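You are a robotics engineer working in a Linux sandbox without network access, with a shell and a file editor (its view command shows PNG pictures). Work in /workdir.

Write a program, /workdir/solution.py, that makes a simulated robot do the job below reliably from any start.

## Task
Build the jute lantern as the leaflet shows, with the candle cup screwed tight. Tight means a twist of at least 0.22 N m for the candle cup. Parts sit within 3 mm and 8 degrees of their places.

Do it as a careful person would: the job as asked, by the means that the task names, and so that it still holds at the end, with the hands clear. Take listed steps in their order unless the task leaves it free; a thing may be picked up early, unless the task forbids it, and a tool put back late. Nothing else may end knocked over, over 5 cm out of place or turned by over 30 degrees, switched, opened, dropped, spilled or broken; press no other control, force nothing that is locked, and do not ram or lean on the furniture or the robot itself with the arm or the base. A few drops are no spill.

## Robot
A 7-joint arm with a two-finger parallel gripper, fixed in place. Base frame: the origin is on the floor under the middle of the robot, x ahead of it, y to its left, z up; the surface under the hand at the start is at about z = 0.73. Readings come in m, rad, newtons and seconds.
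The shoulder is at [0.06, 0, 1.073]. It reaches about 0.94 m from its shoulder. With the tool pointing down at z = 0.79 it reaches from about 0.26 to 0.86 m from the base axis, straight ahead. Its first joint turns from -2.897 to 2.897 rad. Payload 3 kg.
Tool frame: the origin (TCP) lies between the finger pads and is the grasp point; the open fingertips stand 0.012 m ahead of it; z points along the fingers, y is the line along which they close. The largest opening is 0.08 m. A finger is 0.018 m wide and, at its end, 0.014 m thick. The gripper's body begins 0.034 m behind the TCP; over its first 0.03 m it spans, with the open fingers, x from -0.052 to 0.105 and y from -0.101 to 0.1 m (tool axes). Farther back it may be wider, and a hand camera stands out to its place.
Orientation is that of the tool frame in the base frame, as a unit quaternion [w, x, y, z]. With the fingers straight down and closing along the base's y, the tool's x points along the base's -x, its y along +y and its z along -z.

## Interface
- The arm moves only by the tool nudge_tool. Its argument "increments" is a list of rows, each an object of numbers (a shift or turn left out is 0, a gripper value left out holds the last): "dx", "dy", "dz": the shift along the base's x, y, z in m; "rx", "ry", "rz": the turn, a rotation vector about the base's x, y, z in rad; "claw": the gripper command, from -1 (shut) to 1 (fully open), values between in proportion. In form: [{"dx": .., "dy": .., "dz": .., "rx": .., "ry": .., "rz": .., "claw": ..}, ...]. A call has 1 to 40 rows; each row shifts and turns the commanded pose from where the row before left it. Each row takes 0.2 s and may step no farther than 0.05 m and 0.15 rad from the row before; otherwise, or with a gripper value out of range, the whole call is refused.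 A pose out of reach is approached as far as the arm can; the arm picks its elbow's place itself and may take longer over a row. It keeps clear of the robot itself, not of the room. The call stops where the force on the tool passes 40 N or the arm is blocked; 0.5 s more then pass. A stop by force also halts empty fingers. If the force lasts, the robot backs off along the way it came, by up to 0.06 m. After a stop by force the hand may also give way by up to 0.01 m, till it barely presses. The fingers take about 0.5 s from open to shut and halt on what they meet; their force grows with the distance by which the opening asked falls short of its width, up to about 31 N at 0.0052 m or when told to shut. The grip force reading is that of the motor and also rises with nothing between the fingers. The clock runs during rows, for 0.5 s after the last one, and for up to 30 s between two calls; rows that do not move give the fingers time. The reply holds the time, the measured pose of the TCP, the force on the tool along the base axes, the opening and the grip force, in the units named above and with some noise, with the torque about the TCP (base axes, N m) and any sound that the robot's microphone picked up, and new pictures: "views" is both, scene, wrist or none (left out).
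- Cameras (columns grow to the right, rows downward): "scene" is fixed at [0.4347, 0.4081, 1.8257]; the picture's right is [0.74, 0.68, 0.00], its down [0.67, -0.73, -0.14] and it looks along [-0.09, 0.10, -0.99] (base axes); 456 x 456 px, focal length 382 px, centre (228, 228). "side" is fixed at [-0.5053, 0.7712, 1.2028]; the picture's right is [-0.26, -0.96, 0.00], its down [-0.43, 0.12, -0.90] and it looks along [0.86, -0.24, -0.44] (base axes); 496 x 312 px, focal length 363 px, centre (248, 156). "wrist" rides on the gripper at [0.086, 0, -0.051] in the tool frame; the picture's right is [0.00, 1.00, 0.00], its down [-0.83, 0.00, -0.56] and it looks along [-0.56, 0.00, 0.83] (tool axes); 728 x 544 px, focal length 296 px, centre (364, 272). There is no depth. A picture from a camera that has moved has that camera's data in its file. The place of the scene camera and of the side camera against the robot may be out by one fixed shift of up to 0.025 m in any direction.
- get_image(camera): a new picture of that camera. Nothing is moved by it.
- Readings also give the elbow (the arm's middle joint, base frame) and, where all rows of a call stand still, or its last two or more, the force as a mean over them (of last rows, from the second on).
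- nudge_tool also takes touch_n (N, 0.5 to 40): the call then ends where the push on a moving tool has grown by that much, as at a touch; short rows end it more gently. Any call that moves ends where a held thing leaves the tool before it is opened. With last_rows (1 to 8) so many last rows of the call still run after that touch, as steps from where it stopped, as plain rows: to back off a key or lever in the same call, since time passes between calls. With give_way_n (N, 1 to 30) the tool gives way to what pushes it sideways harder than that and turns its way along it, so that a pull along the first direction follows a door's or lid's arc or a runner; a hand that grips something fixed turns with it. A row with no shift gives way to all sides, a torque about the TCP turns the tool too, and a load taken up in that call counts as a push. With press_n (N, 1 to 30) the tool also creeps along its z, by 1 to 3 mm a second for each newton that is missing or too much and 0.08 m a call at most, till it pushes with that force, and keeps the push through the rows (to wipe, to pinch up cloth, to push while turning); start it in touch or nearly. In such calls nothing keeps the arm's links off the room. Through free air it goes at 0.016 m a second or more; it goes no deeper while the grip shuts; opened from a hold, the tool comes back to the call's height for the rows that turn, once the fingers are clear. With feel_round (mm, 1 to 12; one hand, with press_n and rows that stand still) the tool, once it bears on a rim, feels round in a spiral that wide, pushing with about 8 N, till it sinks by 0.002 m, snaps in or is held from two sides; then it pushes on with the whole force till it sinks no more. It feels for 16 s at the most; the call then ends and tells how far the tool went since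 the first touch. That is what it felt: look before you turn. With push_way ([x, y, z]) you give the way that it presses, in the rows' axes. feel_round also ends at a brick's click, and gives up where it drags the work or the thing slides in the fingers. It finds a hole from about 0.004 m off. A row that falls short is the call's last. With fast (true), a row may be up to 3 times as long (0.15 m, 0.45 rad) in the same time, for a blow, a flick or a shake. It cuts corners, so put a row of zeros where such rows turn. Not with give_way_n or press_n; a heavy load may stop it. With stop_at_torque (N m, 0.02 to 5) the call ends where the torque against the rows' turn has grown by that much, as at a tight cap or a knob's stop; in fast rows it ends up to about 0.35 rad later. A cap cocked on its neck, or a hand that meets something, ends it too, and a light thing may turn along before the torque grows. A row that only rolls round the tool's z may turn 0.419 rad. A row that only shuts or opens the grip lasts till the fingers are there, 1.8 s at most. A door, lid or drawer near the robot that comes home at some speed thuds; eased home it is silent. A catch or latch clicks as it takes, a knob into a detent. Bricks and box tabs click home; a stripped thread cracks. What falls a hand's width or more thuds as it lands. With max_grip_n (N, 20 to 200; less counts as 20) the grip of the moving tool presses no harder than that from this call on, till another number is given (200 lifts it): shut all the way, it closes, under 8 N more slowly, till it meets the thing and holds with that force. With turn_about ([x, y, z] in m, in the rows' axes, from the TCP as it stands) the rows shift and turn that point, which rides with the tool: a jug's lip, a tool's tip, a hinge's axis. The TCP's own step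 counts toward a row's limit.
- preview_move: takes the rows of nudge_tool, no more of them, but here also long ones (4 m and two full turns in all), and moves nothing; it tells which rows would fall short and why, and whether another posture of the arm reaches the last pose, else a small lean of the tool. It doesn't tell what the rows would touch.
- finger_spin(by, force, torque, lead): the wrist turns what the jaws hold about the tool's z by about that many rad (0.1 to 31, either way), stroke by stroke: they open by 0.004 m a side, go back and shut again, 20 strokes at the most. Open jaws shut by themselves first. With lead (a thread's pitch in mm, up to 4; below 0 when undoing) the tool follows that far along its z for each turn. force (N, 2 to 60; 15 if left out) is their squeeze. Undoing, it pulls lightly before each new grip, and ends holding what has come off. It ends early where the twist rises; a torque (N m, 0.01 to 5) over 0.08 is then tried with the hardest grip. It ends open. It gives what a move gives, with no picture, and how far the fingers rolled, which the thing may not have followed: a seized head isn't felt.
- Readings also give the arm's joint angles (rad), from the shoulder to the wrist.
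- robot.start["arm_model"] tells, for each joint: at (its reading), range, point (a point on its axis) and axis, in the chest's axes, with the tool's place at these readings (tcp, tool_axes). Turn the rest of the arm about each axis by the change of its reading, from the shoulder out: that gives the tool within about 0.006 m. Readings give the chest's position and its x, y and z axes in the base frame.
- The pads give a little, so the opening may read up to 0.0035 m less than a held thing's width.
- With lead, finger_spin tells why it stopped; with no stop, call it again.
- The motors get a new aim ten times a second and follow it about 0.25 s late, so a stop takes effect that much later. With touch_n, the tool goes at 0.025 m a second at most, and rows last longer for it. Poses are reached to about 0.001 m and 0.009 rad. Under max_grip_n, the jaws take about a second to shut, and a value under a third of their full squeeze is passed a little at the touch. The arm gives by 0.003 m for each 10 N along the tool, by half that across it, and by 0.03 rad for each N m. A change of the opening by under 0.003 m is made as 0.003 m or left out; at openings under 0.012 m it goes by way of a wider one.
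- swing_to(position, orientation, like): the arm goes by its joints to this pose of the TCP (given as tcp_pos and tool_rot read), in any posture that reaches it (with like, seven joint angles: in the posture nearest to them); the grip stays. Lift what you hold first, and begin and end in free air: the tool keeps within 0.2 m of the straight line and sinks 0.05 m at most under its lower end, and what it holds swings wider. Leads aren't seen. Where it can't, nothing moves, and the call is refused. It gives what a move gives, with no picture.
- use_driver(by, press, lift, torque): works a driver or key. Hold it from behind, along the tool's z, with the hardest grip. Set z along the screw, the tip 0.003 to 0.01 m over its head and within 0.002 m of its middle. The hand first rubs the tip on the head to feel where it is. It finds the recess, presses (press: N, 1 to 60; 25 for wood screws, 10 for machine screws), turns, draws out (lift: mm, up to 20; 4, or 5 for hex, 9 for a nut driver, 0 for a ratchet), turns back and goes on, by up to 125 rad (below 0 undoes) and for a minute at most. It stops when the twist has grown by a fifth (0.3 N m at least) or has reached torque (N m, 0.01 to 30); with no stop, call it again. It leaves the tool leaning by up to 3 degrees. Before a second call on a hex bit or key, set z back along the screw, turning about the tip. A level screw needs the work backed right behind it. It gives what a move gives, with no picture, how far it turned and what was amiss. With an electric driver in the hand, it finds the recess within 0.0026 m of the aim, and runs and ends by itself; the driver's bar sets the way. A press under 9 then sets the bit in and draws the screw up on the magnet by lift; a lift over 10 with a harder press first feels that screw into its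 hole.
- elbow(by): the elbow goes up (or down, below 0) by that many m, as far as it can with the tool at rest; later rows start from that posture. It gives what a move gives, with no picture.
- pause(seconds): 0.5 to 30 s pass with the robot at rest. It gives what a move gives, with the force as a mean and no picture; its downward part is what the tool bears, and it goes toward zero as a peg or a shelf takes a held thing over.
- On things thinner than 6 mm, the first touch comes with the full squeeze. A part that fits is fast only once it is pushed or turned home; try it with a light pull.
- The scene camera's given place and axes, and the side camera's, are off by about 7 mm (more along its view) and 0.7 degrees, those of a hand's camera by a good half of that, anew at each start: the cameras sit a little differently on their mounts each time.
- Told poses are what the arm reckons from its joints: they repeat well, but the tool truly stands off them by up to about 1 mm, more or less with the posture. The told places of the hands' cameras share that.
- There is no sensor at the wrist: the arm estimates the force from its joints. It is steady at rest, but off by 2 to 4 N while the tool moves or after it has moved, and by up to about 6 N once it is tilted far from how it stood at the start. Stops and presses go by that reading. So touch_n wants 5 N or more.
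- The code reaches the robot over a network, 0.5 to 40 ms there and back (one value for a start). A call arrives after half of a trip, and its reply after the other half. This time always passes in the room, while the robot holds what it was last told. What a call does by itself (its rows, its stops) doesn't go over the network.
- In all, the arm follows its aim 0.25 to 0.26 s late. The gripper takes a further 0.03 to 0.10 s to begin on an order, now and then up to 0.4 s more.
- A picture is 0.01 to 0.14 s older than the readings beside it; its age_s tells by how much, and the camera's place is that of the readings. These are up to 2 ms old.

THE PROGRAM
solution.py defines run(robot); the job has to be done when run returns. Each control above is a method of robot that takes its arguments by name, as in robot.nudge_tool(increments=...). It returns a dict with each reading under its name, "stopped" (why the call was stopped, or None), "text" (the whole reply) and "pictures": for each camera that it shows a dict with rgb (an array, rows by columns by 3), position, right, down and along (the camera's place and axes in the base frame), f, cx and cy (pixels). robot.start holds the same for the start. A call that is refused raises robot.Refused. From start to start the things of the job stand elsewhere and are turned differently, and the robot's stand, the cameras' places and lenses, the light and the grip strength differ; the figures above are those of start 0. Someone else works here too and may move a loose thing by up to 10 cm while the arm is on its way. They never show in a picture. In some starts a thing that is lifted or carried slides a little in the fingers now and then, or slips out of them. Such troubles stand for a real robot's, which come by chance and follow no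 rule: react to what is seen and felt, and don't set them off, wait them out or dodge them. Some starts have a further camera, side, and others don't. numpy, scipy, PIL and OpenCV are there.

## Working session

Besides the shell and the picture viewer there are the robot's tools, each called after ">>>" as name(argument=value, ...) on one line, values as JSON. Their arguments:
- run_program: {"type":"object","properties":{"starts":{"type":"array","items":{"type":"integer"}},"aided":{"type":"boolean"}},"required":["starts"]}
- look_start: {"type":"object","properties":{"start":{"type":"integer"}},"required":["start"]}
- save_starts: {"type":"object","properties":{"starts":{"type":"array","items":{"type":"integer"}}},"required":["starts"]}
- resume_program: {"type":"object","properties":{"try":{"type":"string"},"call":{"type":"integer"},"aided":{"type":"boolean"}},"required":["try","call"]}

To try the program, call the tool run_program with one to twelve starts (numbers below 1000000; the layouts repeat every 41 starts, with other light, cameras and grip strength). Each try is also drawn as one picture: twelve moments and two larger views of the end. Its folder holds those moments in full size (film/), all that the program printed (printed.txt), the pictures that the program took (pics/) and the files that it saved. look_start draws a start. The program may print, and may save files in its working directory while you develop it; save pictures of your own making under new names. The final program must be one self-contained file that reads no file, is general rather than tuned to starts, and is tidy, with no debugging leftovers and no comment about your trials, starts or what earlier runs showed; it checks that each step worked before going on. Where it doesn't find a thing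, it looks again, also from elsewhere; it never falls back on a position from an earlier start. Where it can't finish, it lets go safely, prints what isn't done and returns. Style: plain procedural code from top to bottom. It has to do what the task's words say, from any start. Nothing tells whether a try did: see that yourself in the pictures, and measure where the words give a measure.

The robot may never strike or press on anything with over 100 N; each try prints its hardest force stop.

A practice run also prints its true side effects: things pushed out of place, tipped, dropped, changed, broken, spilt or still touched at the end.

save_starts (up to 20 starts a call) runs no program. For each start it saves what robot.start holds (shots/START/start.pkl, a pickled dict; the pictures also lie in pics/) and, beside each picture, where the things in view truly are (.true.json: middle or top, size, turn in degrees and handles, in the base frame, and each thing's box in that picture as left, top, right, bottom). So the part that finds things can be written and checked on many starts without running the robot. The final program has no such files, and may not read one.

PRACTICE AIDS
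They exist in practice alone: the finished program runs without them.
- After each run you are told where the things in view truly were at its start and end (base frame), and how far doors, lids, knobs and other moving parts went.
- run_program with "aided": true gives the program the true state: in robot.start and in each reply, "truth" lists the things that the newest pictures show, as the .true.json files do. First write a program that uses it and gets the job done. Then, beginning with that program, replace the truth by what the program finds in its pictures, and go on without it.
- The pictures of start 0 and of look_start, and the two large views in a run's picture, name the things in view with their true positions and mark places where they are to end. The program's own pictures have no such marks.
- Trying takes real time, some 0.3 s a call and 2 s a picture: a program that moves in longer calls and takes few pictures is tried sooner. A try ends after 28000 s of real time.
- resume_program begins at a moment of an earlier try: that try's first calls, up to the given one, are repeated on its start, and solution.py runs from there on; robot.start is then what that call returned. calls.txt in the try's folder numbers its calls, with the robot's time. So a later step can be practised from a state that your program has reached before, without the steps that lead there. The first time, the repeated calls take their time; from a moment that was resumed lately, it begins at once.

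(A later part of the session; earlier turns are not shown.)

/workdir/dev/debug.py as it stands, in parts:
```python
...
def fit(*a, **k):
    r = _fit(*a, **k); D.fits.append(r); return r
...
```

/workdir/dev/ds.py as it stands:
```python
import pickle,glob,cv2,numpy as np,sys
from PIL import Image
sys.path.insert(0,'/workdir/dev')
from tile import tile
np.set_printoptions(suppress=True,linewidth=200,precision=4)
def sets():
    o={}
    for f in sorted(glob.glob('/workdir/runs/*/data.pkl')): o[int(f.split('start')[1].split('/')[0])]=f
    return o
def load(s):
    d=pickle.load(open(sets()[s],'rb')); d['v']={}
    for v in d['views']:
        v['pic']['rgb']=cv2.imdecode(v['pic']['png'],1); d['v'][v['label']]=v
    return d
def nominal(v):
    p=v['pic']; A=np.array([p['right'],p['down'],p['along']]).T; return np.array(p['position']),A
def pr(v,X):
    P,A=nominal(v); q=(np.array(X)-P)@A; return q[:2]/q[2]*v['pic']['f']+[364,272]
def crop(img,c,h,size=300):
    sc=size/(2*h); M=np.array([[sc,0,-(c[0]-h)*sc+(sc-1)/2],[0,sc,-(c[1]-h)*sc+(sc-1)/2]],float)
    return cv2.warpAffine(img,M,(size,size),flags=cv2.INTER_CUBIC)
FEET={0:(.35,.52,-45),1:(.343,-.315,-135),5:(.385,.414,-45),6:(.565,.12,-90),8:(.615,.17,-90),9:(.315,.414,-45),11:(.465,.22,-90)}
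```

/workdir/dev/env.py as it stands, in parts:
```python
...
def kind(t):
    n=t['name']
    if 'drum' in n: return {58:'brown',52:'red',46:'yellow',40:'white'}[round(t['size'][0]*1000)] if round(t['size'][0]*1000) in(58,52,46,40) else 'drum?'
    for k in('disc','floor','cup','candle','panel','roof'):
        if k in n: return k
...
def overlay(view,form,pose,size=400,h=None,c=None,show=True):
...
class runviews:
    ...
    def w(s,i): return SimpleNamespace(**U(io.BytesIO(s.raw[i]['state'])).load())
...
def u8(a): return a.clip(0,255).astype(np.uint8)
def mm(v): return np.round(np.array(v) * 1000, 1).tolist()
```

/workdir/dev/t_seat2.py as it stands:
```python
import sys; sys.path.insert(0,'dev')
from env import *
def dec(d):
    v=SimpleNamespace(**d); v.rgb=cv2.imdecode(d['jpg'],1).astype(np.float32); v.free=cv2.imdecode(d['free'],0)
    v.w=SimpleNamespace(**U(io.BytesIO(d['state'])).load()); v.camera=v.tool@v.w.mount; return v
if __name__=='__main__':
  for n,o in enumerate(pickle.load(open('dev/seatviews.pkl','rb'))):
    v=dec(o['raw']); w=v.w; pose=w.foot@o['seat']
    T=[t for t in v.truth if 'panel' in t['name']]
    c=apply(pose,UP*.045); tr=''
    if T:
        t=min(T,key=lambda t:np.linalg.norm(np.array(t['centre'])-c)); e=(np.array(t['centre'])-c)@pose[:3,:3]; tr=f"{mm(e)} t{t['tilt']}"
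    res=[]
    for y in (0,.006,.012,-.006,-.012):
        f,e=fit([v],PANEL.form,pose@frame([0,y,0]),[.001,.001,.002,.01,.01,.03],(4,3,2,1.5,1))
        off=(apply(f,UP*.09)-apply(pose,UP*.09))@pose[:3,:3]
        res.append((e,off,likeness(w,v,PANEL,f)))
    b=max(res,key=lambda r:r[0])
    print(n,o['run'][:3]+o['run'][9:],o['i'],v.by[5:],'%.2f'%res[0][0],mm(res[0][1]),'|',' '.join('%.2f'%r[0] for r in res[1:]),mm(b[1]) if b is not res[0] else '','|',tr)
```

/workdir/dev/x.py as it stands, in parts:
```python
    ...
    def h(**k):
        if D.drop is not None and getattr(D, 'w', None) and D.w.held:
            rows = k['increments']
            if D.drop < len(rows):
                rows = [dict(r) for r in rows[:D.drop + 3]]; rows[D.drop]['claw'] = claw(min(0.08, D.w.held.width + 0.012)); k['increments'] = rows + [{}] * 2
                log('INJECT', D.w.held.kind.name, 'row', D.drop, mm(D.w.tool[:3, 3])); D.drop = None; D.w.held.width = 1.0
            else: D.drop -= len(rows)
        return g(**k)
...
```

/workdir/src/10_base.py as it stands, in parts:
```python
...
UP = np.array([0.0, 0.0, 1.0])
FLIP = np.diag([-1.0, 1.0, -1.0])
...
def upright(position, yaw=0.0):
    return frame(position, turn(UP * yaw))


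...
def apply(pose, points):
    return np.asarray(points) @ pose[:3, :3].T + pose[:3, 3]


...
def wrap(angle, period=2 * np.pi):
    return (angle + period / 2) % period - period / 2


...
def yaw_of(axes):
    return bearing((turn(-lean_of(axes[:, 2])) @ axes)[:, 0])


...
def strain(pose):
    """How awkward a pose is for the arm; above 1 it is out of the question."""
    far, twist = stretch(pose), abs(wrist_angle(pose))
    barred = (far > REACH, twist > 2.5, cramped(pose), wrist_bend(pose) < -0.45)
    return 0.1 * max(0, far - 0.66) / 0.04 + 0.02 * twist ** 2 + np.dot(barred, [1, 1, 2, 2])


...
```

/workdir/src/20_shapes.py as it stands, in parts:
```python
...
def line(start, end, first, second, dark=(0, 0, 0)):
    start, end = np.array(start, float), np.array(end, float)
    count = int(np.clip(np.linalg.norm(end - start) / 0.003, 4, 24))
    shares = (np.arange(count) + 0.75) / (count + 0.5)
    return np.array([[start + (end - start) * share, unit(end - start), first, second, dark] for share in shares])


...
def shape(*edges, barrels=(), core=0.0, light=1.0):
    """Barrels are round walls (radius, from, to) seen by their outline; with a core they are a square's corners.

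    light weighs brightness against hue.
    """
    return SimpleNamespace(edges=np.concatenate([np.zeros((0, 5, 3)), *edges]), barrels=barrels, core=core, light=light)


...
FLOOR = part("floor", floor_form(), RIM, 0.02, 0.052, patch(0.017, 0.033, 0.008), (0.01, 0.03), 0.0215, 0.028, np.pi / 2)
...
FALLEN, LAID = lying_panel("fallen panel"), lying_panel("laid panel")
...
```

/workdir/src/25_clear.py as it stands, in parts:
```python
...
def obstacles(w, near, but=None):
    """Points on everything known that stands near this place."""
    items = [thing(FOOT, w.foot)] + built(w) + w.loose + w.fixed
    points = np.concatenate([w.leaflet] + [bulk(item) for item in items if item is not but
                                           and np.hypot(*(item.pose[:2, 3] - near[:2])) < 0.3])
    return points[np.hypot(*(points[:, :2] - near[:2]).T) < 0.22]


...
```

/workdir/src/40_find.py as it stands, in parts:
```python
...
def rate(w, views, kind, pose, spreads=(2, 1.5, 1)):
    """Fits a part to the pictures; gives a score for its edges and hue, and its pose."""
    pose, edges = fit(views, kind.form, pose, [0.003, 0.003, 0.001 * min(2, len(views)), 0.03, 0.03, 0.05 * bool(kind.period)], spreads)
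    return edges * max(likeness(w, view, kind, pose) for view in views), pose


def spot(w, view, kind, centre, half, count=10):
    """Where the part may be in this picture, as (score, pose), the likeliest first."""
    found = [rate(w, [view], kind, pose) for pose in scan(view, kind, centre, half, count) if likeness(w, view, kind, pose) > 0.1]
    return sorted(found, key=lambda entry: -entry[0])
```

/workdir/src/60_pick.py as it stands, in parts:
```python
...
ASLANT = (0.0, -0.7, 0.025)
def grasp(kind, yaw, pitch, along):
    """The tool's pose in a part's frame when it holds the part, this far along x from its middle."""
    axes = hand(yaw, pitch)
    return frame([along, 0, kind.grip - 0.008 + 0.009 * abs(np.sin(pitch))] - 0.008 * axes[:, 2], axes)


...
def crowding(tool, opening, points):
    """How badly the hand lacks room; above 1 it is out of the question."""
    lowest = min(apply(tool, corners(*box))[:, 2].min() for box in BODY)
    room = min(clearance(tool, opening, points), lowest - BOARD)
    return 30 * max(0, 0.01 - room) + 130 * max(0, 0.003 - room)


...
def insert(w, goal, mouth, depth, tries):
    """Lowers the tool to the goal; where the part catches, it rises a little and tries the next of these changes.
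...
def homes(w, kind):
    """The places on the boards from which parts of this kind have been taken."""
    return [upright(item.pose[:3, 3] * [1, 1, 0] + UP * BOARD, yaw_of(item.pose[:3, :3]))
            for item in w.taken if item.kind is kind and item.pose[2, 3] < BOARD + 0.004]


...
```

View /tmp/laid.png

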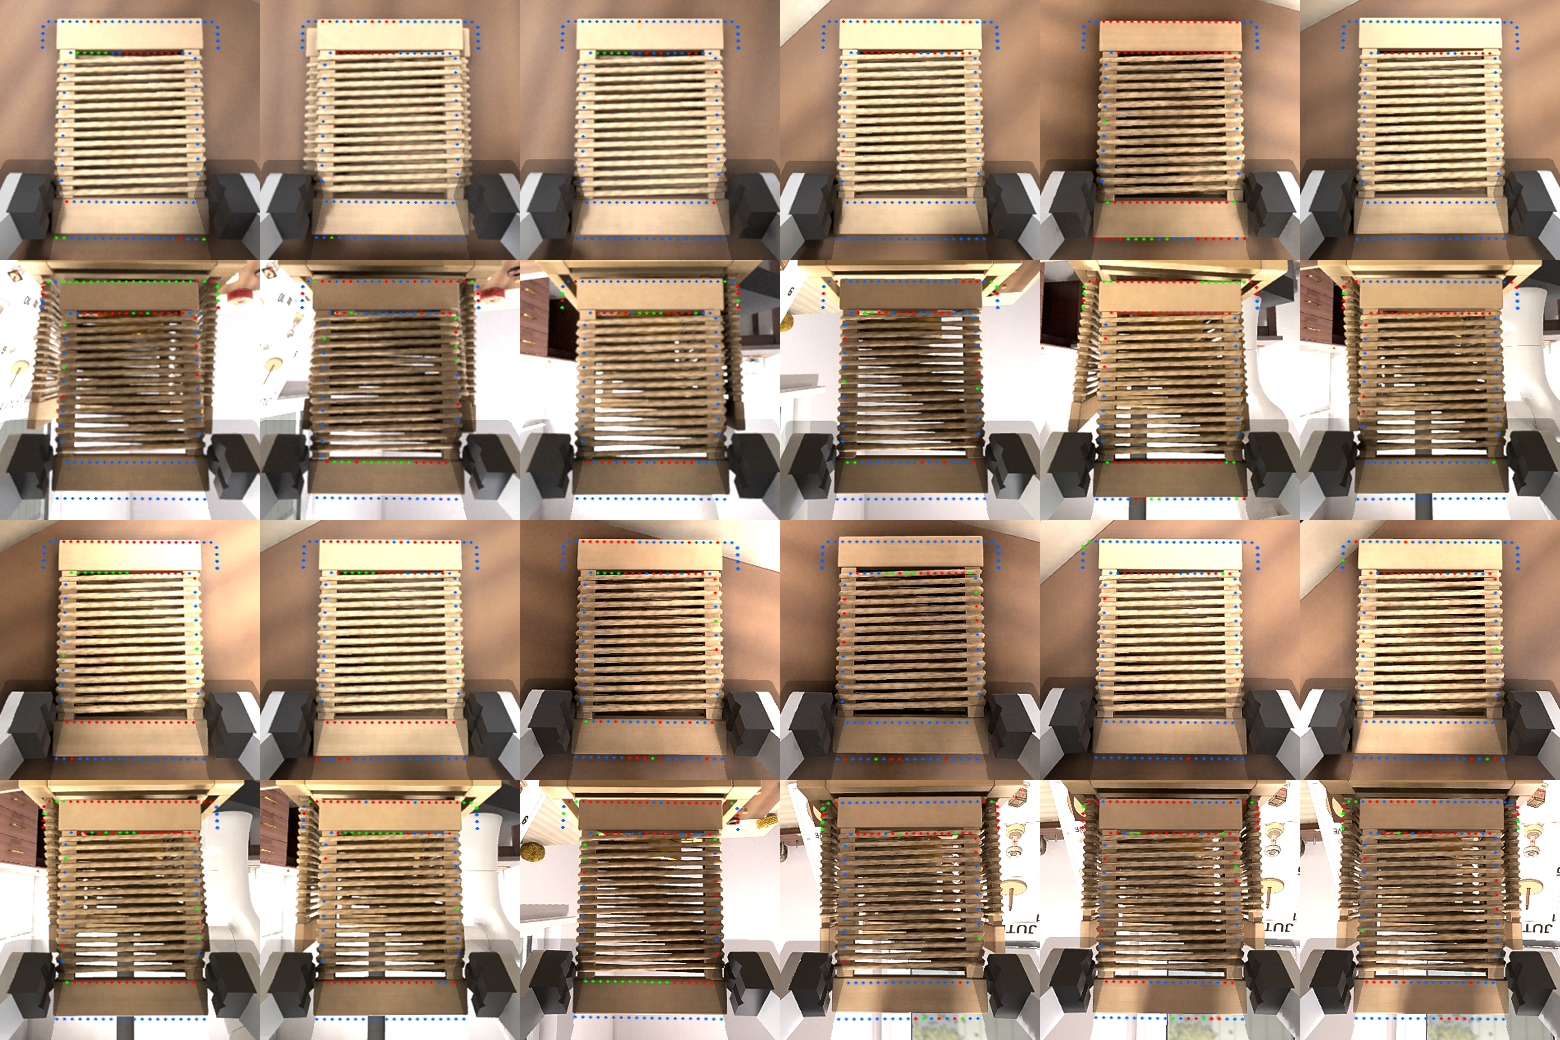

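```bash
cd /workdir && cat > dev/t_laid2.py <<'E'
import sys; sys.path.insert(0,'dev')
from env import *
from t_seat2 import dec
def squeezed(half):
    z=0.006
    edges=[line([x,-half+.004,z],[x,half-.004,z],UP,[1,0,0]) for x in (0.045,0.0325,-0.0325,-0.045)]
    edges+=[line([0.033,s*half,z],[0.045,s*half,z],UP,[0,s,0]) for s in(-1,1)]*6
    return shape(*edges)
def inf(view,guess,form):
    view=SimpleNamespace(**{**vars(view),'free':np.ones_like(view.free)})
    pose,e=fit([view],form,view.tool@guess,[.002,.001,.001,.01,.03,.03],(5,3,2,1.5,1,1))
    return np.linalg.inv(view.tool)@pose,e
ims=[]
for o in pickle.load(open('dev/laidviews.pkl','rb')):
    a,b=dec(o['take']),dec(o['second'])
    def te(v,p):
        pose=v.tool@p; c=apply(pose,UP*.0035); t=min([t for t in v.truth if 'panel' in t['name']],key=lambda t:np.linalg.norm(np.array(t['centre'])-c))
        return mm((np.array(t['centre'])-c)@pose[:3,:3]),min(t['tilt'],180-t['tilt']),round(np.degrees(np.arccos(abs(pose[2,0]))),1)
    F=squeezed(a.width/2+float(sys.argv[1])); k=a.w.held.pose
    s,e=inf(a,k,F); bias=np.linalg.inv(s)@k
    s2,e2=inf(b,s,F); p=s2@bias
    far=lambda q:apply(np.linalg.inv(k)@q,[.045,0,.0035])-[.045,0,.0035]
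    print(o['run'][:3]+o['run'][9:],o['i'],'e %.2f %.2f'%(e,e2),'first',mm(far(s)),te(a,s)[0],'chg',mm(far(p)),'old',te(b,b.w.held.pose),'new',te(b,p))
    ims.append(np.vstack([overlay(v,F,v.tool@q,260) for v,q in((a,s),(b,s2))]))
from PIL import Image
Image.fromarray(np.vstack([np.hstack(ims[k:k+6]) for k in (0,11)])).save('/tmp/laid.png')
E
python dev/t_laid2.py 0
```

```text
0610 299 e 0.61 0.78 first [-2.2, -0.3, -0.1] [0.3, 0.4, 1.1] chg [-0.9, -0.1, -0.8] old ([-1.7, 0.9, -1.1], 1, np.float64(0.0)) new ([-0.7, 0.6, -1.1], 1, np.float64(1.1))
0610 324 e 0.60 0.79 first [-0.8, -0.2, -0.8] [0.1, 0.6, 0.8] chg [-0.6, 0.3, 0.5] old ([-0.3, 0.9, 0.4], 0, np.float64(0.1)) new ([0.2, 0.6, 0.8], 0, np.float64(1.2))
0610 336 e 0.62 0.32 first [-1.6, -0.3, 0.6] [0.2, 0.7, 0.8] chg [-0.2, -0.1, 4.1] old ([-8.3, -0.3, 0.7], 0, np.float64(0.1)) new ([-8.1, 0.3, -0.6], 0, np.float64(3.2))
0610 357 e 0.65 0.75 first [-1.8, -0.4, 0.5] [0.3, 0.6, 0.6] chg [-0.2, -0.0, -0.4] old ([-0.8, -0.3, 0.4], 0, np.float64(0.2)) new ([-0.6, -0.3, 0.8], 0, np.float64(0.4))
0611 57 e 0.62 0.67 first [-1.8, 0.1, 0.3] [-0.5, 0.4, 0.1] chg [0.1, 0.0, -0.8] old ([-2.2, -0.6, -2.6], 2, np.float64(0.3)) new ([-2.3, -0.3, -2.1], 2, np.float64(0.6))
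0611 105 e 0.61 0.64 first [-2.0, 0.1, 0.4] [0.2, 0.3, 0.2] chg [-1.1, 0.1, 0.0] old ([-3.1, -0.3, -2.9], 4, np.float64(0.3)) new ([-2.1, -0.4, -1.6], 4, np.float64(1.7))
0611 305 e 0.61 0.66 first [-1.7, 0.2, 0.8] [-0.2, 0.3, -0.4] chg [-0.3, -0.0, 0.3] old ([-1.4, -1.8, -0.5], 0, np.float64(0.3)) new ([-1.1, 0.1, -0.3], 0, np.float64(0.9))
0611 336 e 0.64 0.66 first [-1.8, 0.0, 0.7] [0.3, -0.0, -0.1] chg [0.2, 0.0, -0.6] old ([-1.7, -0.3, -0.0], 0, np.float64(0.3)) new ([-1.9, -0.2, 0.2], 0, np.float64(0.6))
0613 58 e 0.68 0.69 first [-2.1, -0.0, 0.4] [1.2, 0.2, 0.7] chg [-0.2, -0.0, -0.3] old ([-1.6, 0.3, -0.2], 1, np.float64(0.5)) new ([-1.4, 0.1, 0.2], 1, np.float64(0.7))
0613 83 e 0.65 0.67 first [-0.7, -0.1, 0.3] [0.3, 0.3, 0.6] chg [0.0, 0.0, -0.1] old ([-0.7, 0.3, 0.5], 0, np.float64(0.5)) new ([-0.7, 0.3, 0.8], 0, np.float64(0.6))
0613 95 e 0.68 0.63 first [-2.5, 0.1, 0.9] [0.7, -0.6, 0.8] chg [0.1, -0.1, -0.3] old ([-1.9, 1.0, 0.5], 1, np.float64(0.5)) new ([-2.0, 0.5, 0.7], 1, np.float64(0.7))
0613 107 e 0.67 0.65 first [-1.5, 0.1, 0.7] [0.5, -0.0, 0.7] chg [0.1, -0.1, -0.5] old ([-0.7, 0.2, 0.5], 0, np.float64(0.3)) new ([-0.8, 0.1, 0.8], 0, np.float64(0.2))
0613 119 e 0.67 0.66 first [-1.6, 0.1, 0.5] [0.2, -0.3, 0.8] chg [0.0, -0.1, -0.2] old ([-1.4, -0.2, 0.1], 0, np.float64(0.2)) new ([-1.4, -0.3, 0.3], 0, np.float64(0.1))
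0618 63 e 0.62 0.79 first [-1.5, 0.1, 0.3] [0.4, -0.5, 0.7] chg [-0.2, 0.0, -0.2] old ([-1.0, 0.6, 1.9], 1, np.float64(0.4)) new ([-0.7, 0.3, 1.2], 1, np.float64(1.5))
0618 158 e 0.63 0.69 first [-2.5, -0.2, 0.7] [-0.2, -0.9, 1.0] chg [-0.3, -0.0, 0.5] old ([-2.0, -1.3, 1.3], 1, np.float64(0.1)) new ([-1.7, -0.7, 1.5], 1, np.float64(0.9))
0618 179 e 0.71 0.69 first [-1.8, 0.1, 0.3] [0.8, -0.3, 0.7] chg [-0.2, -0.1, 0.2] old ([-1.4, -0.7, -0.2], 0, np.float64(0.4)) new ([-1.3, -0.9, -0.0], 0, np.float64(0.4))
0618 218 e 0.68 0.65 first [-1.9, 0.1, 0.3] [0.6, -0.3, 0.8] chg [-0.1, -0.1, 0.0] old ([-1.3, -0.1, -0.2], 0, np.float64(0.4)) new ([-1.2, -0.7, -0.1], 0, np.float64(0.0))
```

View /tmp/laid.png

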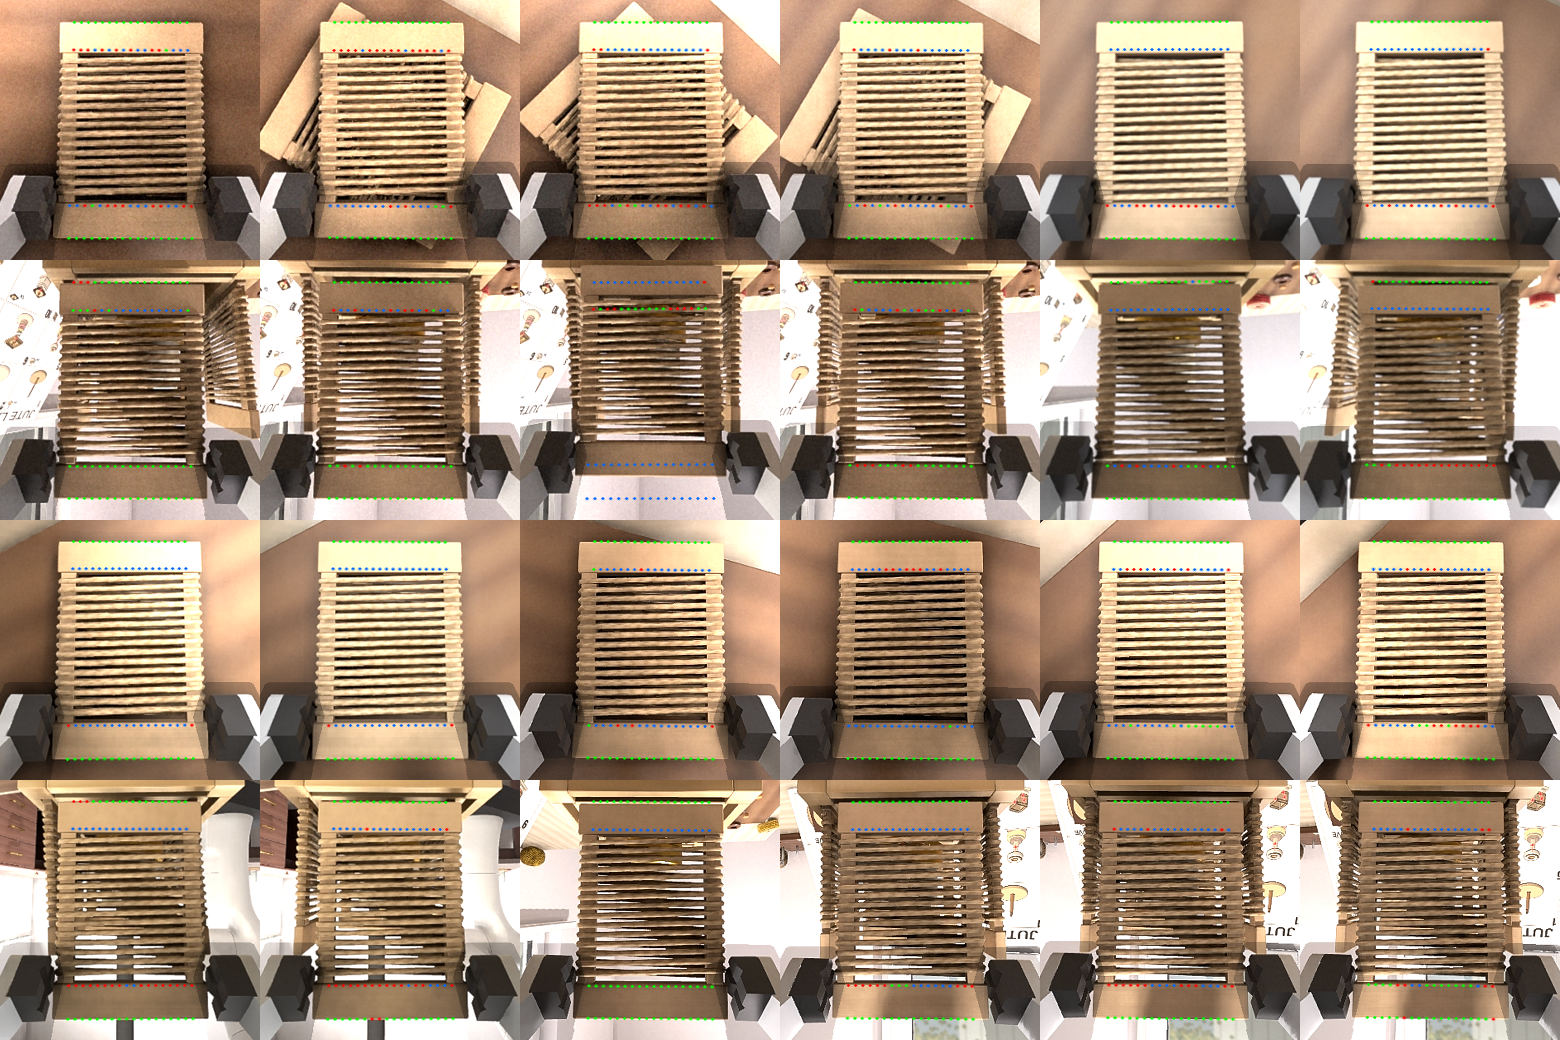

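```bash
cd /workdir && python - <<'E'
s=open('dev/t_laid2.py').read()
s=s.replace("(0.045,0.0325,-0.0325,-0.045)","(0.045,0.031,-0.031,-0.045)").replace("line([0.033,s*half,z],[0.045,s*half,z]","line([-0.045,s*half,z],[-0.032,s*half,z]").replace("[.045,0,.0035])-[.045,0,.0035]","[-.045,0,.0035])-[-.045,0,.0035]").replace("round(np.degrees(np.arccos(abs(pose[2,0]))),1)","float(round(np.degrees(np.arccos(abs(pose[2,0]))),1))")
open('dev/t_laid2.py','w').write(s)
E
python dev/t_laid2.py 0; python dev/t_laid2.py 0.0003 | cut -c1-75
```

```text
0610 299 e 0.82 0.82 first [-1.8, 0.1, -0.5] [-0.1, 0.1, 1.0] chg [-0.8, 0.1, 1.3] old ([-1.7, 0.9, -1.1], 1, 0.0) new ([-0.8, 0.4, -1.1], 1, 1.7)
0610 324 e 0.82 0.65 first [-0.8, -0.2, 0.3] [0.0, 0.4, 0.6] chg [-0.5, 0.1, -0.1] old ([-0.3, 0.9, 0.4], 0, 0.1) new ([0.2, 0.7, 0.4], 0, 0.1)
0610 336 e 0.81 0.36 first [-1.2, 0.2, -0.2] [-0.2, 0.5, 0.7] chg [0.3, 0.1, 1.3] old ([-8.3, -0.3, 0.7], 0, 0.1) new ([-8.6, -1.1, -0.0], 0, 1.5)
0610 357 e 0.78 0.69 first [-1.4, 0.4, 0.4] [-0.0, 0.4, 0.5] chg [-0.8, 0.2, 0.1] old ([-0.8, -0.3, 0.4], 0, 0.2) new ([-0.0, -0.3, -0.1], 0, 0.9)
0611 57 e 0.86 0.55 first [-1.3, -0.4, 0.3] [-0.9, 0.3, -0.1] chg [-0.7, 0.2, -2.8] old ([-2.2, -0.6, -2.6], 2, 0.3) new ([-1.6, -0.3, -1.7], 2, 2.5)
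0611 105 e 0.85 0.61 first [-1.4, -0.3, 0.5] [-0.3, 0.4, 0.0] chg [-0.6, -0.8, -2.5] old ([-3.1, -0.3, -2.9], 4, 0.3) new ([-2.6, 0.5, -1.0], 4, 0.9)
0611 305 e 0.77 0.60 first [-1.1, -0.2, 0.6] [-0.8, 0.3, -0.6] chg [0.1, -0.1, 1.4] old ([-1.4, -1.8, -0.5], 0, 0.3) new ([-1.5, -0.4, -0.8], 0, 1.4)
0611 336 e 0.88 0.71 first [-1.3, -0.2, 0.6] [-0.3, -0.1, -0.2] chg [0.3, -0.1, 0.3] old ([-1.7, -0.3, -0.0], 0, 0.3) new ([-2.0, -0.4, 0.2], 0, 0.8)
0613 58 e 0.83 0.73 first [-1.3, 0.0, 0.5] [0.4, 0.2, 0.4] chg [0.4, -0.0, 0.5] old ([-1.6, 0.3, -0.2], 1, 0.5) new ([-2.0, 0.2, 0.3], 1, 1.1)
0613 83 e 0.85 0.74 first [-0.3, 0.1, 0.5] [-0.1, 0.2, 0.4] chg [-0.0, 0.0, 0.8] old ([-0.7, 0.3, 0.5], 0, 0.5) new ([-0.6, 0.3, 0.1], 0, 0.5)
0613 95 e 0.82 0.70 first [-1.7, -0.1, 0.5] [-0.1, -0.5, 0.5] chg [-0.0, -0.1, 0.3] old ([-1.9, 1.0, 0.5], 1, 0.5) new ([-1.9, 0.5, 0.3], 1, 0.5)
0613 107 e 0.82 0.77 first [-0.8, -0.3, 0.6] [-0.2, -0.1, 0.5] chg [0.0, -0.0, 0.5] old ([-0.7, 0.2, 0.5], 0, 0.3) new ([-0.7, 0.3, 0.5], 0, 0.3)
0613 119 e 0.81 0.76 first [-0.9, -0.1, 0.6] [-0.5, -0.3, 0.5] chg [-0.3, -0.1, 0.3] old ([-1.4, -0.2, 0.1], 0, 0.2) new ([-1.1, -0.2, -0.4], 0, 0.4)
0618 63 e 0.77 0.68 first [-1.0, -0.2, 1.0] [-0.1, -0.4, 0.6] chg [-0.7, -0.1, -0.2] old ([-1.0, 0.6, 1.9], 1, 0.4) new ([-0.2, 0.3, 1.5], 1, 0.5)
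0618 158 e 0.81 0.71 first [-2.2, 0.2, 1.1] [-0.5, -0.9, 0.8] chg [-0.1, 0.0, 0.1] old ([-2.0, -1.3, 1.3], 1, 0.1) new ([-2.0, -0.5, 1.3], 1, 0.7)
0618 179 e 0.82 0.78 first [-1.4, 0.0, 0.3] [0.3, -0.3, 0.6] chg [-0.3, -0.1, 0.1] old ([-1.4, -0.7, -0.2], 0, 0.4) new ([-1.2, -1.0, -0.5], 0, 0.7)
0618 218 e 0.82 0.76 first [-1.4, -0.1, 0.1] [0.0, -0.1, 0.7] chg [0.0, 0.0, 0.1] old ([-1.3, -0.1, -0.2], 0, 0.4) new ([-1.4, -0.7, -0.2], 0, 0.4)
0610 299 e 0.80 0.87 first [-2.2, 0.1, -1.8] [0.4, 0.1, 1.0] chg [-0.7, 0.0
0610 324 e 0.80 0.76 first [-1.2, -0.2, -0.9] [0.4, 0.4, 0.7] chg [-0.4, 0.
0610 336 e 0.80 0.36 first [-1.6, 0.2, -1.5] [0.3, 0.5, 0.7] chg [-0.1, 0.2
0610 357 e 0.77 0.78 first [-1.8, 0.4, -0.8] [0.4, 0.4, 0.5] chg [-0.4, 0.2
0611 57 e 0.86 0.65 first [-1.5, -0.4, -0.6] [-0.7, 0.2, 0.0] chg [0.2, -0.
0611 105 e 0.86 0.60 first [-1.7, -0.3, -0.5] [-0.0, 0.3, 0.1] chg [-1.2, -
0611 305 e 0.78 0.54 first [-1.4, -0.2, -0.3] [-0.6, 0.2, -0.5] chg [-0.0, 
0611 336 e 0.89 0.71 first [-1.5, -0.2, -0.4] [-0.0, -0.1, -0.1] chg [0.1, 
0613 58 e 0.85 0.62 first [-1.6, 0.0, -0.5] [0.7, 0.2, 0.5] chg [-0.4, -0.0
0613 83 e 0.86 0.74 first [-0.6, 0.1, -0.5] [0.2, 0.1, 0.5] chg [0.1, -0.0,
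0613 95 e 0.79 0.72 first [-2.1, -0.0, -0.5] [0.3, -0.5, 0.7] chg [-0.1, -0
0613 107 e 0.81 0.78 first [-1.1, -0.3, -0.6] [0.2, -0.1, 0.6] chg [0.1, -0
0613 119 e 0.80 0.73 first [-1.3, -0.0, -0.5] [-0.1, -0.4, 0.6] chg [0.1, -
0618 63 e 0.76 0.63 first [-1.4, -0.2, -0.1] [0.2, -0.4, 0.6] chg [-0.8, -0
0618 158 e 0.81 0.73 first [-2.6, 0.2, 0.0] [-0.1, -1.0, 0.8] chg [-0.1, -0
0618 179 e 0.81 0.77 first [-1.8, 0.0, -0.9] [0.7, -0.3, 0.6] chg [0.1, 0.0
0618 218 e 0.82 0.76 first [-1.8, -0.1, -0.9] [0.4, -0.2, 0.7] chg [-0.1, 0
```

```bash
cd /workdir && for s in 0 1 3 8; do echo == $s; grep -E "BEFORE|insert calls|does not go|is_seated.*panel" runs/061_start$s/log.txt | grep -A2 BEFORE | grep -v '^--' | cut -c1-105 | head -14; done; grep -n "v58\]" runs/061_start3/log.txt | cut -c1-130 | head -30
```

```text
== 0
[1075 v299] BEFORE centre err [-0.7, 0.6, -1.0] tilt 1 psi 60 bend 0.19 [ 1.25  0.2  -0.48  2.24  1.35  0
[1147 v299] TROUBLE in insert the laid panel does not go in last fit 0.23
[1255 v324] BEFORE centre err [-0.4, 1.1, 0.4] tilt 0 psi 62 bend 0.22 [ 1.23  0.18 -0.46  2.26  1.31  0.
[1257 v324] insert calls 2 off [-0.4, 0.2, 3.7] F [1.2, 1.1, 4.2]
[1261 v325] is_seated True panel views 1 like 0.99 e=0.71 off [-0.8, -0.8, 0.4] err [1.4, 0.3, -0.7] yaw 
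[1314 v336] BEFORE centre err [-2.3, -0.9, 1.0] tilt 0 psi 62 bend 0.19 [ 0.72  0.18  0.03  2.26  1.32  0
[1386 v336] TROUBLE in insert the laid panel does not go in last fit 0.22
[1469 v357] BEFORE centre err [-0.7, 0.0, -1.0] tilt 0 psi 62 bend 0.23 [ 0.5   0.18  0.29  2.25  1.23  0
[1509 v357] insert calls 40 off [0.6, 2.6, 3.4] F [-1.2, 0.4, 5.5]
[1513 v358] is_seated True panel views 1 like 0.84 e=0.28 off [-0.8, 0.8, -2.0] err [-8.3, 14.2, 12.4] ya
== 1
[208 v57] BEFORE centre err [-2.2, -1.5, -2.6] tilt 178 psi 84 bend 0.85 [-0.4  -0.11 -0.89  2.54  0.89  
[280 v57] TROUBLE in insert the laid panel does not go in last fit 0.17
[328 v67] insert calls 2 off [0.1, -0.2, 2.9] F [0.2, 0.3, 3.3]
[483 v105] BEFORE centre err [-3.1, -0.0, -2.9] tilt 176 psi 79 bend 0.71 [-1.15 -0.13 -0.14  2.6   1.   
[501 v105] insert calls 18 off [1.4, 1.4, 5.2] F [0.7, -0.1, 4.7]
[508 v107] is_seated True panel views 2 like 1.00 e=0.35 off [0.2, -0.9, 0.7] err [2.3, -0.1, 3.3] yaw 0.
[1255 v305] BEFORE centre err [-1.4, -2.1, -0.5] tilt 180 psi 85 bend 0.87 [-0.48 -0.1  -0.81  2.53  0.89
[1259 v305] insert calls 4 off [1.3, 1.3, 4.6] F [-0.2, -2.5, 3.8]
[1263 v306] is_seated True panel views 1 like 1.00 e=0.79 off [0.1, -0.7, 0.3] err [-0.5, 0.7, 0.4] yaw -
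[1392 v336] BEFORE centre err [-1.7, -0.5, -0.0] tilt 180 psi 169 bend 1.78 [-1.12  0.5   0.24  1.68  0.0
[1394 v336] insert calls 2 off [-0.5, -0.0, 4.7] F [2.1, -1.1, 4.0]
[1398 v337] is_seated True panel views 1 like 1.00 e=0.54 off [-0.5, 0.5, 1.1] err [0.4, -0.9, 0.0] yaw 0
== 3
[206 v58] BEFORE centre err [-0.8, 0.2, -4.7] tilt 1 psi 74 bend 0.59 [-0.15  0.2   0.79  2.31  1.05  1.0
[210 v58] insert calls 4 off [-0.8, 0.7, 4.0] F [-2.0, 3.1, -0.8]
[219 v60] is_seated True panel views 2 like 1.00 e=0.29 off [-0.9, 0.9, 0.2] err [6.0, -7.6, -0.3] yaw 1.
[325 v83] BEFORE centre err [-0.7, 1.0, 0.5] tilt 0 psi 155 bend 1.96 [ 0.56  0.88  0.46  1.13  0.04  1.9
[335 v83] insert calls 10 off [-1.1, -0.4, 3.5] F [-1.6, -0.7, -1.3]
[339 v84] is_seated True panel views 1 like 0.96 e=0.49 off [-1.1, -0.2, 1.0] err [-1.8, 0.0, -0.4] yaw 0
[392 v95] BEFORE centre err [-1.9, 0.4, 0.5] tilt 1 psi 155 bend 1.97 [ 0.37  0.99  0.81  1.12 -0.17  2. 
[394 v95] insert calls 2 off [0.1, 0.4, 4.9] F [-0.3, -0.1, 1.6]
[398 v96] is_seated True panel views 1 like 0.87 e=0.49 off [-0.8, 0.1, 1.7] err [-1.3, -1.3, -0.2] yaw -
[453 v107] BEFORE centre err [-0.7, 0.1, 0.5] tilt 0 psi 156 bend 1.96 [ 0.57  0.86  0.45  1.15  0.03  1.
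[455 v107] insert calls 2 off [1.3, 0.7, 3.6] F [0.2, 0.3, 0.3]
[459 v108] is_seated True panel views 1 like 0.93 e=0.52 off [-0.8, 1.1, 0.4] err [-2.9, -1.0, -0.1] yaw 
[512 v119] BEFORE centre err [-1.4, 1.2, 0.1] tilt 0 psi 156 bend 1.96 [ 0.33  1.03  0.91  1.13 -0.26  2.
[514 v119] insert calls 2 off [0.7, 0.4, 3.0] F [-0.7, -0.2, 0.1]
== 8
[231 v63] BEFORE centre err [-1.0, 1.8, 1.9] tilt 1 psi 67 bend 0.38 [-0.01  0.16  0.02  2.26  1.18  0.94
[233 v63] insert calls 2 off [-0.0, 0.3, 4.7] F [4.0, 0.3, 0.3]
[237 v64] is_seated True panel views 1 like 0.98 e=0.68 off [-1.0, 0.1, -0.3] err [1.4, 0.5, -0.2] yaw 1.
[633 v158] BEFORE centre err [-2.0, -0.6, 1.3] tilt 1 psi -33 bend -0.41 [-1.21 -0.73  1.57  2.63 -0.56 -
[635 v158] insert calls 2 off [0.2, 0.3, 6.1] F [0.2, -1.7, -1.5]
[639 v159] is_seated True panel views 1 like 0.98 e=0.78 off [-1.4, -0.2, 0.7] err [1.4, 0.4, -0.9] yaw -
[737 v179] BEFORE centre err [-1.4, -1.5, -0.2] tilt 0 psi -32 bend -0.41 [-1.22 -0.73  1.58  2.64 -0.51 
[739 v179] insert calls 2 off [-0.9, 0.6, 4.7] F [2.7, 0.6, -0.1]
[743 v180] is_seated True panel views 1 like 0.99 e=0.73 off [-0.3, -0.4, 0.2] err [0.2, 1.1, -0.6] yaw 0
[919 v218] BEFORE centre err [-1.3, 0.4, -0.2] tilt 0 psi -32 bend -0.41 [-1.22 -0.74  1.58  2.63 -0.55 -
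[921 v218] insert calls 2 off [-0.4, 0.8, 5.0] F [3.5, 0.2, 0.4]
[925 v219] is_seated True panel views 1 like 0.99 e=0.76 off [-1.1, 0.6, 0.0] err [1.2, -0.0, -0.8] yaw -
50:[205 v58] check_grip e=0.51 n=31 slide [2.9, -0.0, -3.3] twist [-0.2  5.8 -0.6] err [2.9, -3.6, 1.3] yaw -89.7
51:[205 v58] locate e=0.87 top [348.6, 450.1, 884.3] moved [0.0, 0.3, -0.1] yaw 36.2 lean [0.06 0.05]
52:[206 v58] BEFORE centre err [-0.8, 0.2, -4.7] tilt 1 psi 74 bend 0.59 [-0.15  0.2   0.79  2.31  1.05  1.02 -2.29]
53:[208 v58]   stop  [0.3803, 0.406, 0.9576] [-4.0, 3.0, 0.0] 0.0621
54:[210 v58]   stop  [0.3797, 0.4071, 0.9457] [-2.0, 3.1, -0.8] 0.0621
55:[210 v58] insert calls 4 off [-0.8, 0.7, 4.0] F [-2.0, 3.1, -0.8]
```

```bash
cd /workdir && for s in 0 1 3 8; do grep -B3 -A1 "passed its limit" runs/061_start$s/log.txt | grep -E "examine|passed" | cut -c1-170 | head -8; done; grep -h "no room" runs/061_start*/log.txt | cut -c1-100 | awk '{print $3,$4,$5,$6,$7,$8,$9,$10,$11,$12,$13,$14,$15}' | sort | uniq -c
```

```text
[1152 v299]   stop stopped in row 17: the force on the tool passed its limit at [0.4618, 0.3473, 0.754] [0.7, 3.9, 0.1] 0.0619
[450 v99] examine fallen panel e=0.76 at [104.7, -387.1, 738.3] lean 0.0 err [-0.3, -0.1, -0.2] yaw -89.8 pitch 0 open 0.080 wrist -1.4 room 20.0
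[453 v99]   stop stopped in row 3: the force on the tool passed its limit at  [0.0921, -0.409, 0.7505] [1.1, 1.5, 1.4] 0.0802
[1189 v291] examine fallen panel e=0.70 at [98.7, -385.3, 745.7] lean 0.0 err [-0.3, -0.3, 0.2] yaw 90.0 pitch 0 open 0.080 wrist -1.2 room 20.0
[1201 v292]   stop stopped in row 1: the force on the tool passed its limit at  [0.0924, -0.4089, 0.7578] [1.6, 0.0, 2.7] 0.0802
[1359 v330] examine fallen panel e=0.82 at [102.9, -387.8, 738.4] lean 0.0 err [-0.1, 0.2, -0.1] yaw 89.6 pitch 0 open 0.080 wrist -1.4 room 20.0
[1369 v331]   stop stopped in row 17: the force on the tool passed its limit at [0.1158, -0.3658, 0.7506] [2.4, 0.0, 0.4] 0.0635
      3 TROUBLE in examine the hand has no room to take the fallen panel
     13 TROUBLE in examine the hand has no room to take the laid panel
      9 TROUBLE in examine the hand has no room to take the panel last
      3 TROUBLE in take the hand has no room to take the fallen panel
     13 TROUBLE in take the hand has no room to take the laid panel
      9 TROUBLE in take the hand has no room to take the panel last
```

```bash
cd /workdir && grep -n "TROUBLE in examine the hand has no room" runs/061_start*/log.txt | cut -c1-100 | sed 's/TROUBLE in examine the hand has no room to take//' | tr '\n' ';' | cut -c1-1800
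```

```text
runs/061_start0/log.txt:250:[956 v264]  the panel las;runs/061_start0/log.txt:442:[1540 v367]  the panel la;runs/061_start0/log.txt:452:[1584 v381]  the panel la;runs/061_start0/log.txt:481:[1698 v416]  the panel la;runs/061_start0/log.txt:491:[1739 v429]  the panel la;runs/061_start0/log.txt:501:[1783 v443]  the panel la;runs/061_start0/log.txt:511:[1824 v456]  the panel la;runs/061_start1/log.txt:133:[427 v92]  the laid panel;runs/061_start1/log.txt:178:[563 v122]  the fallen pa;runs/061_start1/log.txt:188:[604 v135]  the panel las;runs/061_start1/log.txt:198:[645 v148]  the fallen pa;runs/061_start1/log.txt:208:[686 v161]  the panel las;runs/061_start1/log.txt:260:[903 v225]  the laid pane;runs/061_start1/log.txt:270:[942 v234]  the laid pane;runs/061_start1/log.txt:292:[1015 v251]  the laid pan;runs/061_start1/log.txt:302:[1052 v260]  the laid pan;runs/061_start1/log.txt:324:[1122 v277]  the laid pan;runs/061_start1/log.txt:336:[1164 v286]  the laid pan;runs/061_start1/log.txt:373:[1294 v314]  the laid pan;runs/061_start1/log.txt:386:[1336 v323]  the laid pan;runs/061_start8/log.txt:107:[398 v110]  the fallen pa;runs/061_start8/log.txt:193:[679 v166]  the laid pane;runs/061_start8/log.txt:223:[783 v187]  the laid pane;runs/061_start8/log.txt:235:[826 v196]  the laid pane;runs/061_start8/log.txt:245:[865 v205]  the laid pane;
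```

```bash
cd /workdir && cat > dev/t_room.py <<'E'
import sys; sys.path.insert(0,'dev')
from env import *
for r,I in (('061_start1',(92,225,251,314)),('061_start8',(166,187))):
    V=runviews(r)
    for i in I:
        for j in (i,i+1):
            w=V.w(j)
            print(r,j,V.raw[j]['by'],'fixed',len(w.fixed),[(k.kind.name[:3],np.round(k.pose[:2,3]*1000).astype(int).tolist()) for k in w.fixed if np.hypot(*(k.pose[:2,3]-homes(w,FLOOR)[0][:2,3]))<.12][-12:],'home',mm(homes(w,FLOOR)[0][:2,3]), 'loose',[(k.kind.name[:3],np.round(k.pose[:2,3]*1000).astype(int).tolist()) for k in w.loose if np.hypot(*(k.pose[:2,3]-homes(w,FLOOR)[0][:2,3]))<.15]) if j>i else None
    v=V[I[0]]; print(v.by); from PIL import Image; Image.fromarray(u8(v.rgb)).save('/tmp/room_%s.png'%r[-1])
from PIL import Image
Image.fromarray(np.hstack([np.array(Image.open('/tmp/room_%s.png'%k)) for k in '18'])).save('/tmp/room.png')
E
python dev/t_room.py | cut -c1-420; sed -n 128,134p runs/061_start1/log.txt | cut -c1-160;  sed -n 188,194p runs/061_start8/log.txt | cut -c1-160
```

```text
061_start1 93 look_down fixed 6 [] home [104.6, -386.8] loose []
061_start1 226 look_down fixed 14 [] home [104.6, -386.8] loose []
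061_start1 252 look_down fixed 14 [] home [104.6, -386.8] loose []
061_start1 315 look_down fixed 14 [] home [104.6, -386.8] loose []
examine
061_start8 167 look_down fixed 7 [] home [465.0, -62.3] loose []
061_start8 188 look_down fixed 8 [] home [465.0, -62.3] loose []
examine
[406 v88] survey roof[-56,-514]44 panel[102,-384]67 panel[93,-603]22
[411 v90] examine fallen panel e=0.76 at [101.2, -385.3, 738.6] lean 0.0 err [0.2, 0.7, 0.1] yaw -89.6 pitch 0 open 0.080 wrist -1.2 room 20.0
[417 v91] take e=0.48 bias [-0.8, -0.0, 0.7] width 63.1 f 17.2 inhand [25.1, -0.0, 11.8] j [-1.4  0.3 -0.1  2.7  0.1  0.2  0.3]
[421 v91]   stop  [0.1174, -0.3649, 0.7511] [1.5, 0.5, 1.4] 0.0631
[423 v91] set_down [104.6, -386.8, 738.0] F [0.4, 1.2, 1.4] j [-0.9  0.3 -0.3  2.7  0.7  0.2 -3. ]
[427 v92] TROUBLE in examine the hand has no room to take the laid panel last fit 0.4
[427 v92] TROUBLE in take the hand has no room to take the laid panel last fit 0.4
[663 v164] examine fallen panel e=0.77 at [471.6, -64.3, 737.6] lean 0.0 err [0.6, 0.7, -0.9] yaw 89.6 pitch 0 open 0.080 wrist -1.2 room 20.0
[666 v164]   stop  [0.4929, -0.0762, 0.7506] [2.3, 0.9, -0.1] 0.08
[669 v165] take e=0.50 bias [-0.9, 0.0, 0.4] width 62.1 f 19.3 inhand [24.4, 0.1, 12.9] j [-0.6  0.4  0.4  2.5 -0.5  0.3  0.8]
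[673 v165]   stop  [0.4483, -0.045, 0.7506] [3.2, -0.7, 0.1] 0.0621
[675 v165] set_down [465.0, -62.3, 738.0] F [2.9, 0.5, -0.9] j [-0.3  0.3  0.1  2.7 -0.3  0.1 -2.3]
[679 v166] TROUBLE in examine the hand has no room to take the laid panel last fit 0.43
[679 v166] TROUBLE in take the hand has no room to take the laid panel last fit 0.43
```

View /tmp/room.png

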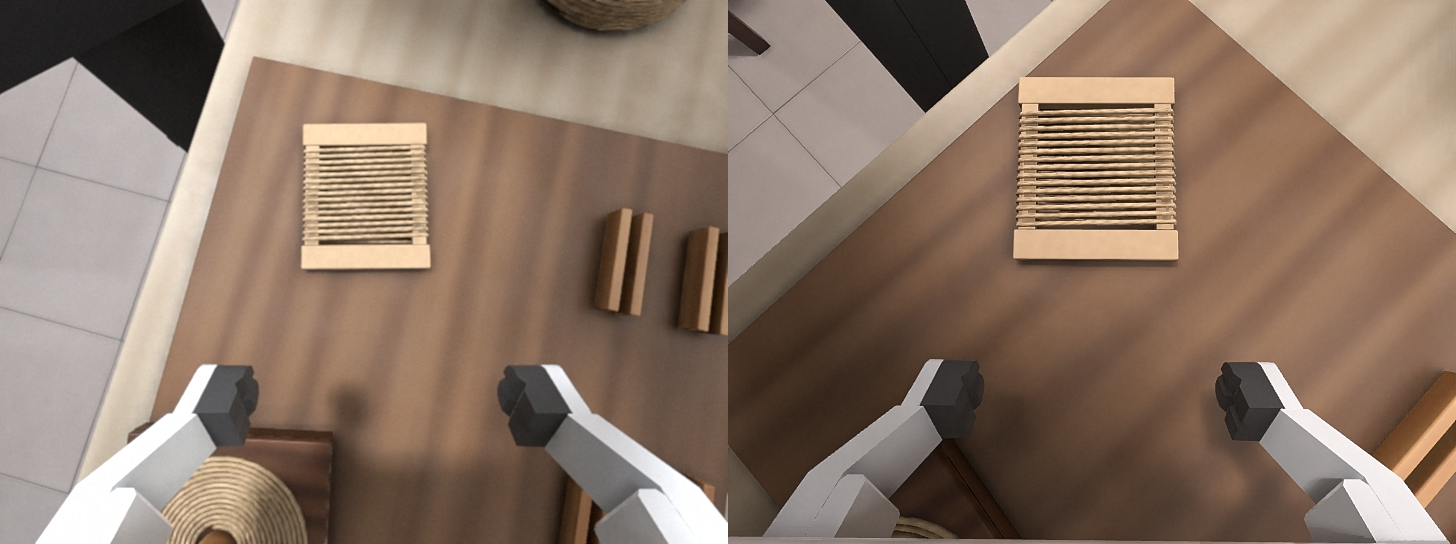

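```bash
cd /workdir && cat > dev/t_room.py <<'E'
import sys; sys.path.insert(0,'dev')
from env import *
for r,I in (('061_start1',(92,225,251)),('061_start8',(166,187))):
    V=runviews(r)
    for i in I:
        v=V[i]; w=v.w; h=homes(w,FLOOR)[0]; yaw=yaw_of(v.tool[:3,:3]@FLIP)
        p0=upright(h[:3,3],yaw)
        found=spot(w,v,LAID,p0[:3,3],.02,3)+[rate(w,[v],LAID,p0,(6,4,2,1.5,1))]
        s,p=max(found,key=lambda e:e[0]); hold=grasp(LAID,*ASLANT)
        print(r,i,'turned by %.0f'%np.degrees(wrap(yaw_of(p[:3,:3])-yaw)),'strain %.2f %.2f'%(strain(p0@hold),strain(p@hold)),'crowd %.2f'%crowding(p@hold,.08,obstacles(w,p[:3,3])))
E
python dev/t_room.py
```

```text
061_start1 92 turned by -180 strain 0.04 4.05 crowd 0.00
061_start1 225 turned by 180 strain 0.01 4.12 crowd 0.00
061_start1 251 turned by 173 strain 0.05 0.03 crowd 5.42
061_start8 166 turned by 180 strain 0.04 4.06 crowd 0.00
061_start8 187 turned by -180 strain 0.04 4.06 crowd 0.00
```

```bash
cd /workdir && cat > dev/t_room.py <<'E'
import sys; sys.path.insert(0,'dev')
from env import *
for r,I in (('061_start1',(251,122,135)),('061_start8',(110,)),('061_start0',(264,))):
    V=runviews(r)
    for i in I:
        w=V.w(i); T=[(t['centre'],t['tilt']) for t in V.raw[i]['truth'] if 'panel' in t['name']]
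        print(r,i,V.raw[i]['by'],[(k.kind.name,np.round(k.pose[:3,3]*1000).astype(int).tolist(),round(k.score,2)) for k in w.loose],T)
E
python dev/t_room.py | cut -c1-520; sed -n 174,179p runs/061_start1/log.txt | cut -c1-160; sed -n 103,108p runs/061_start8/log.txt | cut -c1-160;  sed -n 246,251p runs/061_start0/log.txt | cut -c1-160
```

```text
061_start1 251 examine [('roof', [-57, -514, 737], np.float64(0.47)), ('panel', [168, -524, 737], np.float64(0.23)), ('panel', [114, -581, 736], np.float64(0.22))] [([0.301, -0.332, 0.912], 156), ([0.111, -0.386, 0.742], 90), ([0.323, -0.273, 0.915], 4), ([0.381, -0.296, 0.916], 1)]
061_start1 122 look_down [('roof', [-55, -514, 740], np.float64(0.5)), ('panel', [209, -524, 739], np.float64(0.24))] [([0.301, -0.332, 0.912], 156), ([0.359, -0.352, 0.916], 4), ([0.324, -0.272, 0.915], 4), ([0.381, -0.297, 0.916], 1)]
061_start1 135 look_down [('roof', [-55, -514, 741], np.float64(0.48)), ('panel', [208, -525, 739], np.float64(0.26))] [([0.301, -0.332, 0.912], 156), ([0.359, -0.352, 0.916], 4), ([0.324, -0.272, 0.915], 4), ([0.381, -0.297, 0.916], 1)]
061_start8 110 look_down [('roof', [556, -253, 738], np.float64(0.68)), ('panel', [703, -44, 737], np.float64(0.28))] [([0.624, 0.213, 0.915], 0), ([0.709, -0.046, 0.783], 9), ([0.607, 0.13, 0.915], 3), ([0.657, 0.161, 0.915], 0)]
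061_start0 264 look_down [('roof', [550, 117, 736], np.float64(0.58)), ('fallen panel', [463, 283, 738], np.float64(0.11)), ('panel', [581, 397, 737], np.float64(0.23)), ('panel', [594, 412, 739], np.float64(0.23))] [([0.387, 0.539, 0.916], 1), ([0.307, 0.501, 0.915], 4), ([0.463, 0.283, 0.742], 90), ([0.328, 0.561, 0.915], 4)]
[563 v122] rummage fallen panel  .
[563 v122] rummage panel 0.21@[214.4, -299.5, 747.3] lean 11 .
[563 v122] rummage fallen panel 0.21@[475.0, -461.0, 753.3] lean 13 .
[563 v122] survey roof[-55,-514]48
[563 v122] TROUBLE in examine the hand has no room to take the fallen panel last fit 0.08
[563 v122] TROUBLE in take the hand has no room to take the fallen panel last fit 0.08
[398 v110] rummage fallen panel  .
[398 v110] rummage panel 0.64@[721.3, -45.8, 739.4] lean 12 .
[398 v110] rummage fallen panel 0.34@[840.8, -36.5, 736.3] lean 2 .
[398 v110] survey roof[556,-253]66
[398 v110] TROUBLE in examine the hand has no room to take the fallen panel last fit 0.26
[398 v110] TROUBLE in take the hand has no room to take the fallen panel last fit 0.26
[956 v264] rummage fallen panel 0.69@[463.4, 283.3, 737.6] lean 0 .
[956 v264] rummage panel 0.28@[210.9, 437.8, 755.0] lean 11 .
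[956 v264] rummage fallen panel 0.69@[463.4, 283.3, 737.6] lean 0 .
[956 v264] survey roof[550,118]57
[956 v264] TROUBLE in examine the hand has no room to take the panel last fit 0.29
[956 v264] TROUBLE in take the hand has no room to take the panel last fit 0.29
```

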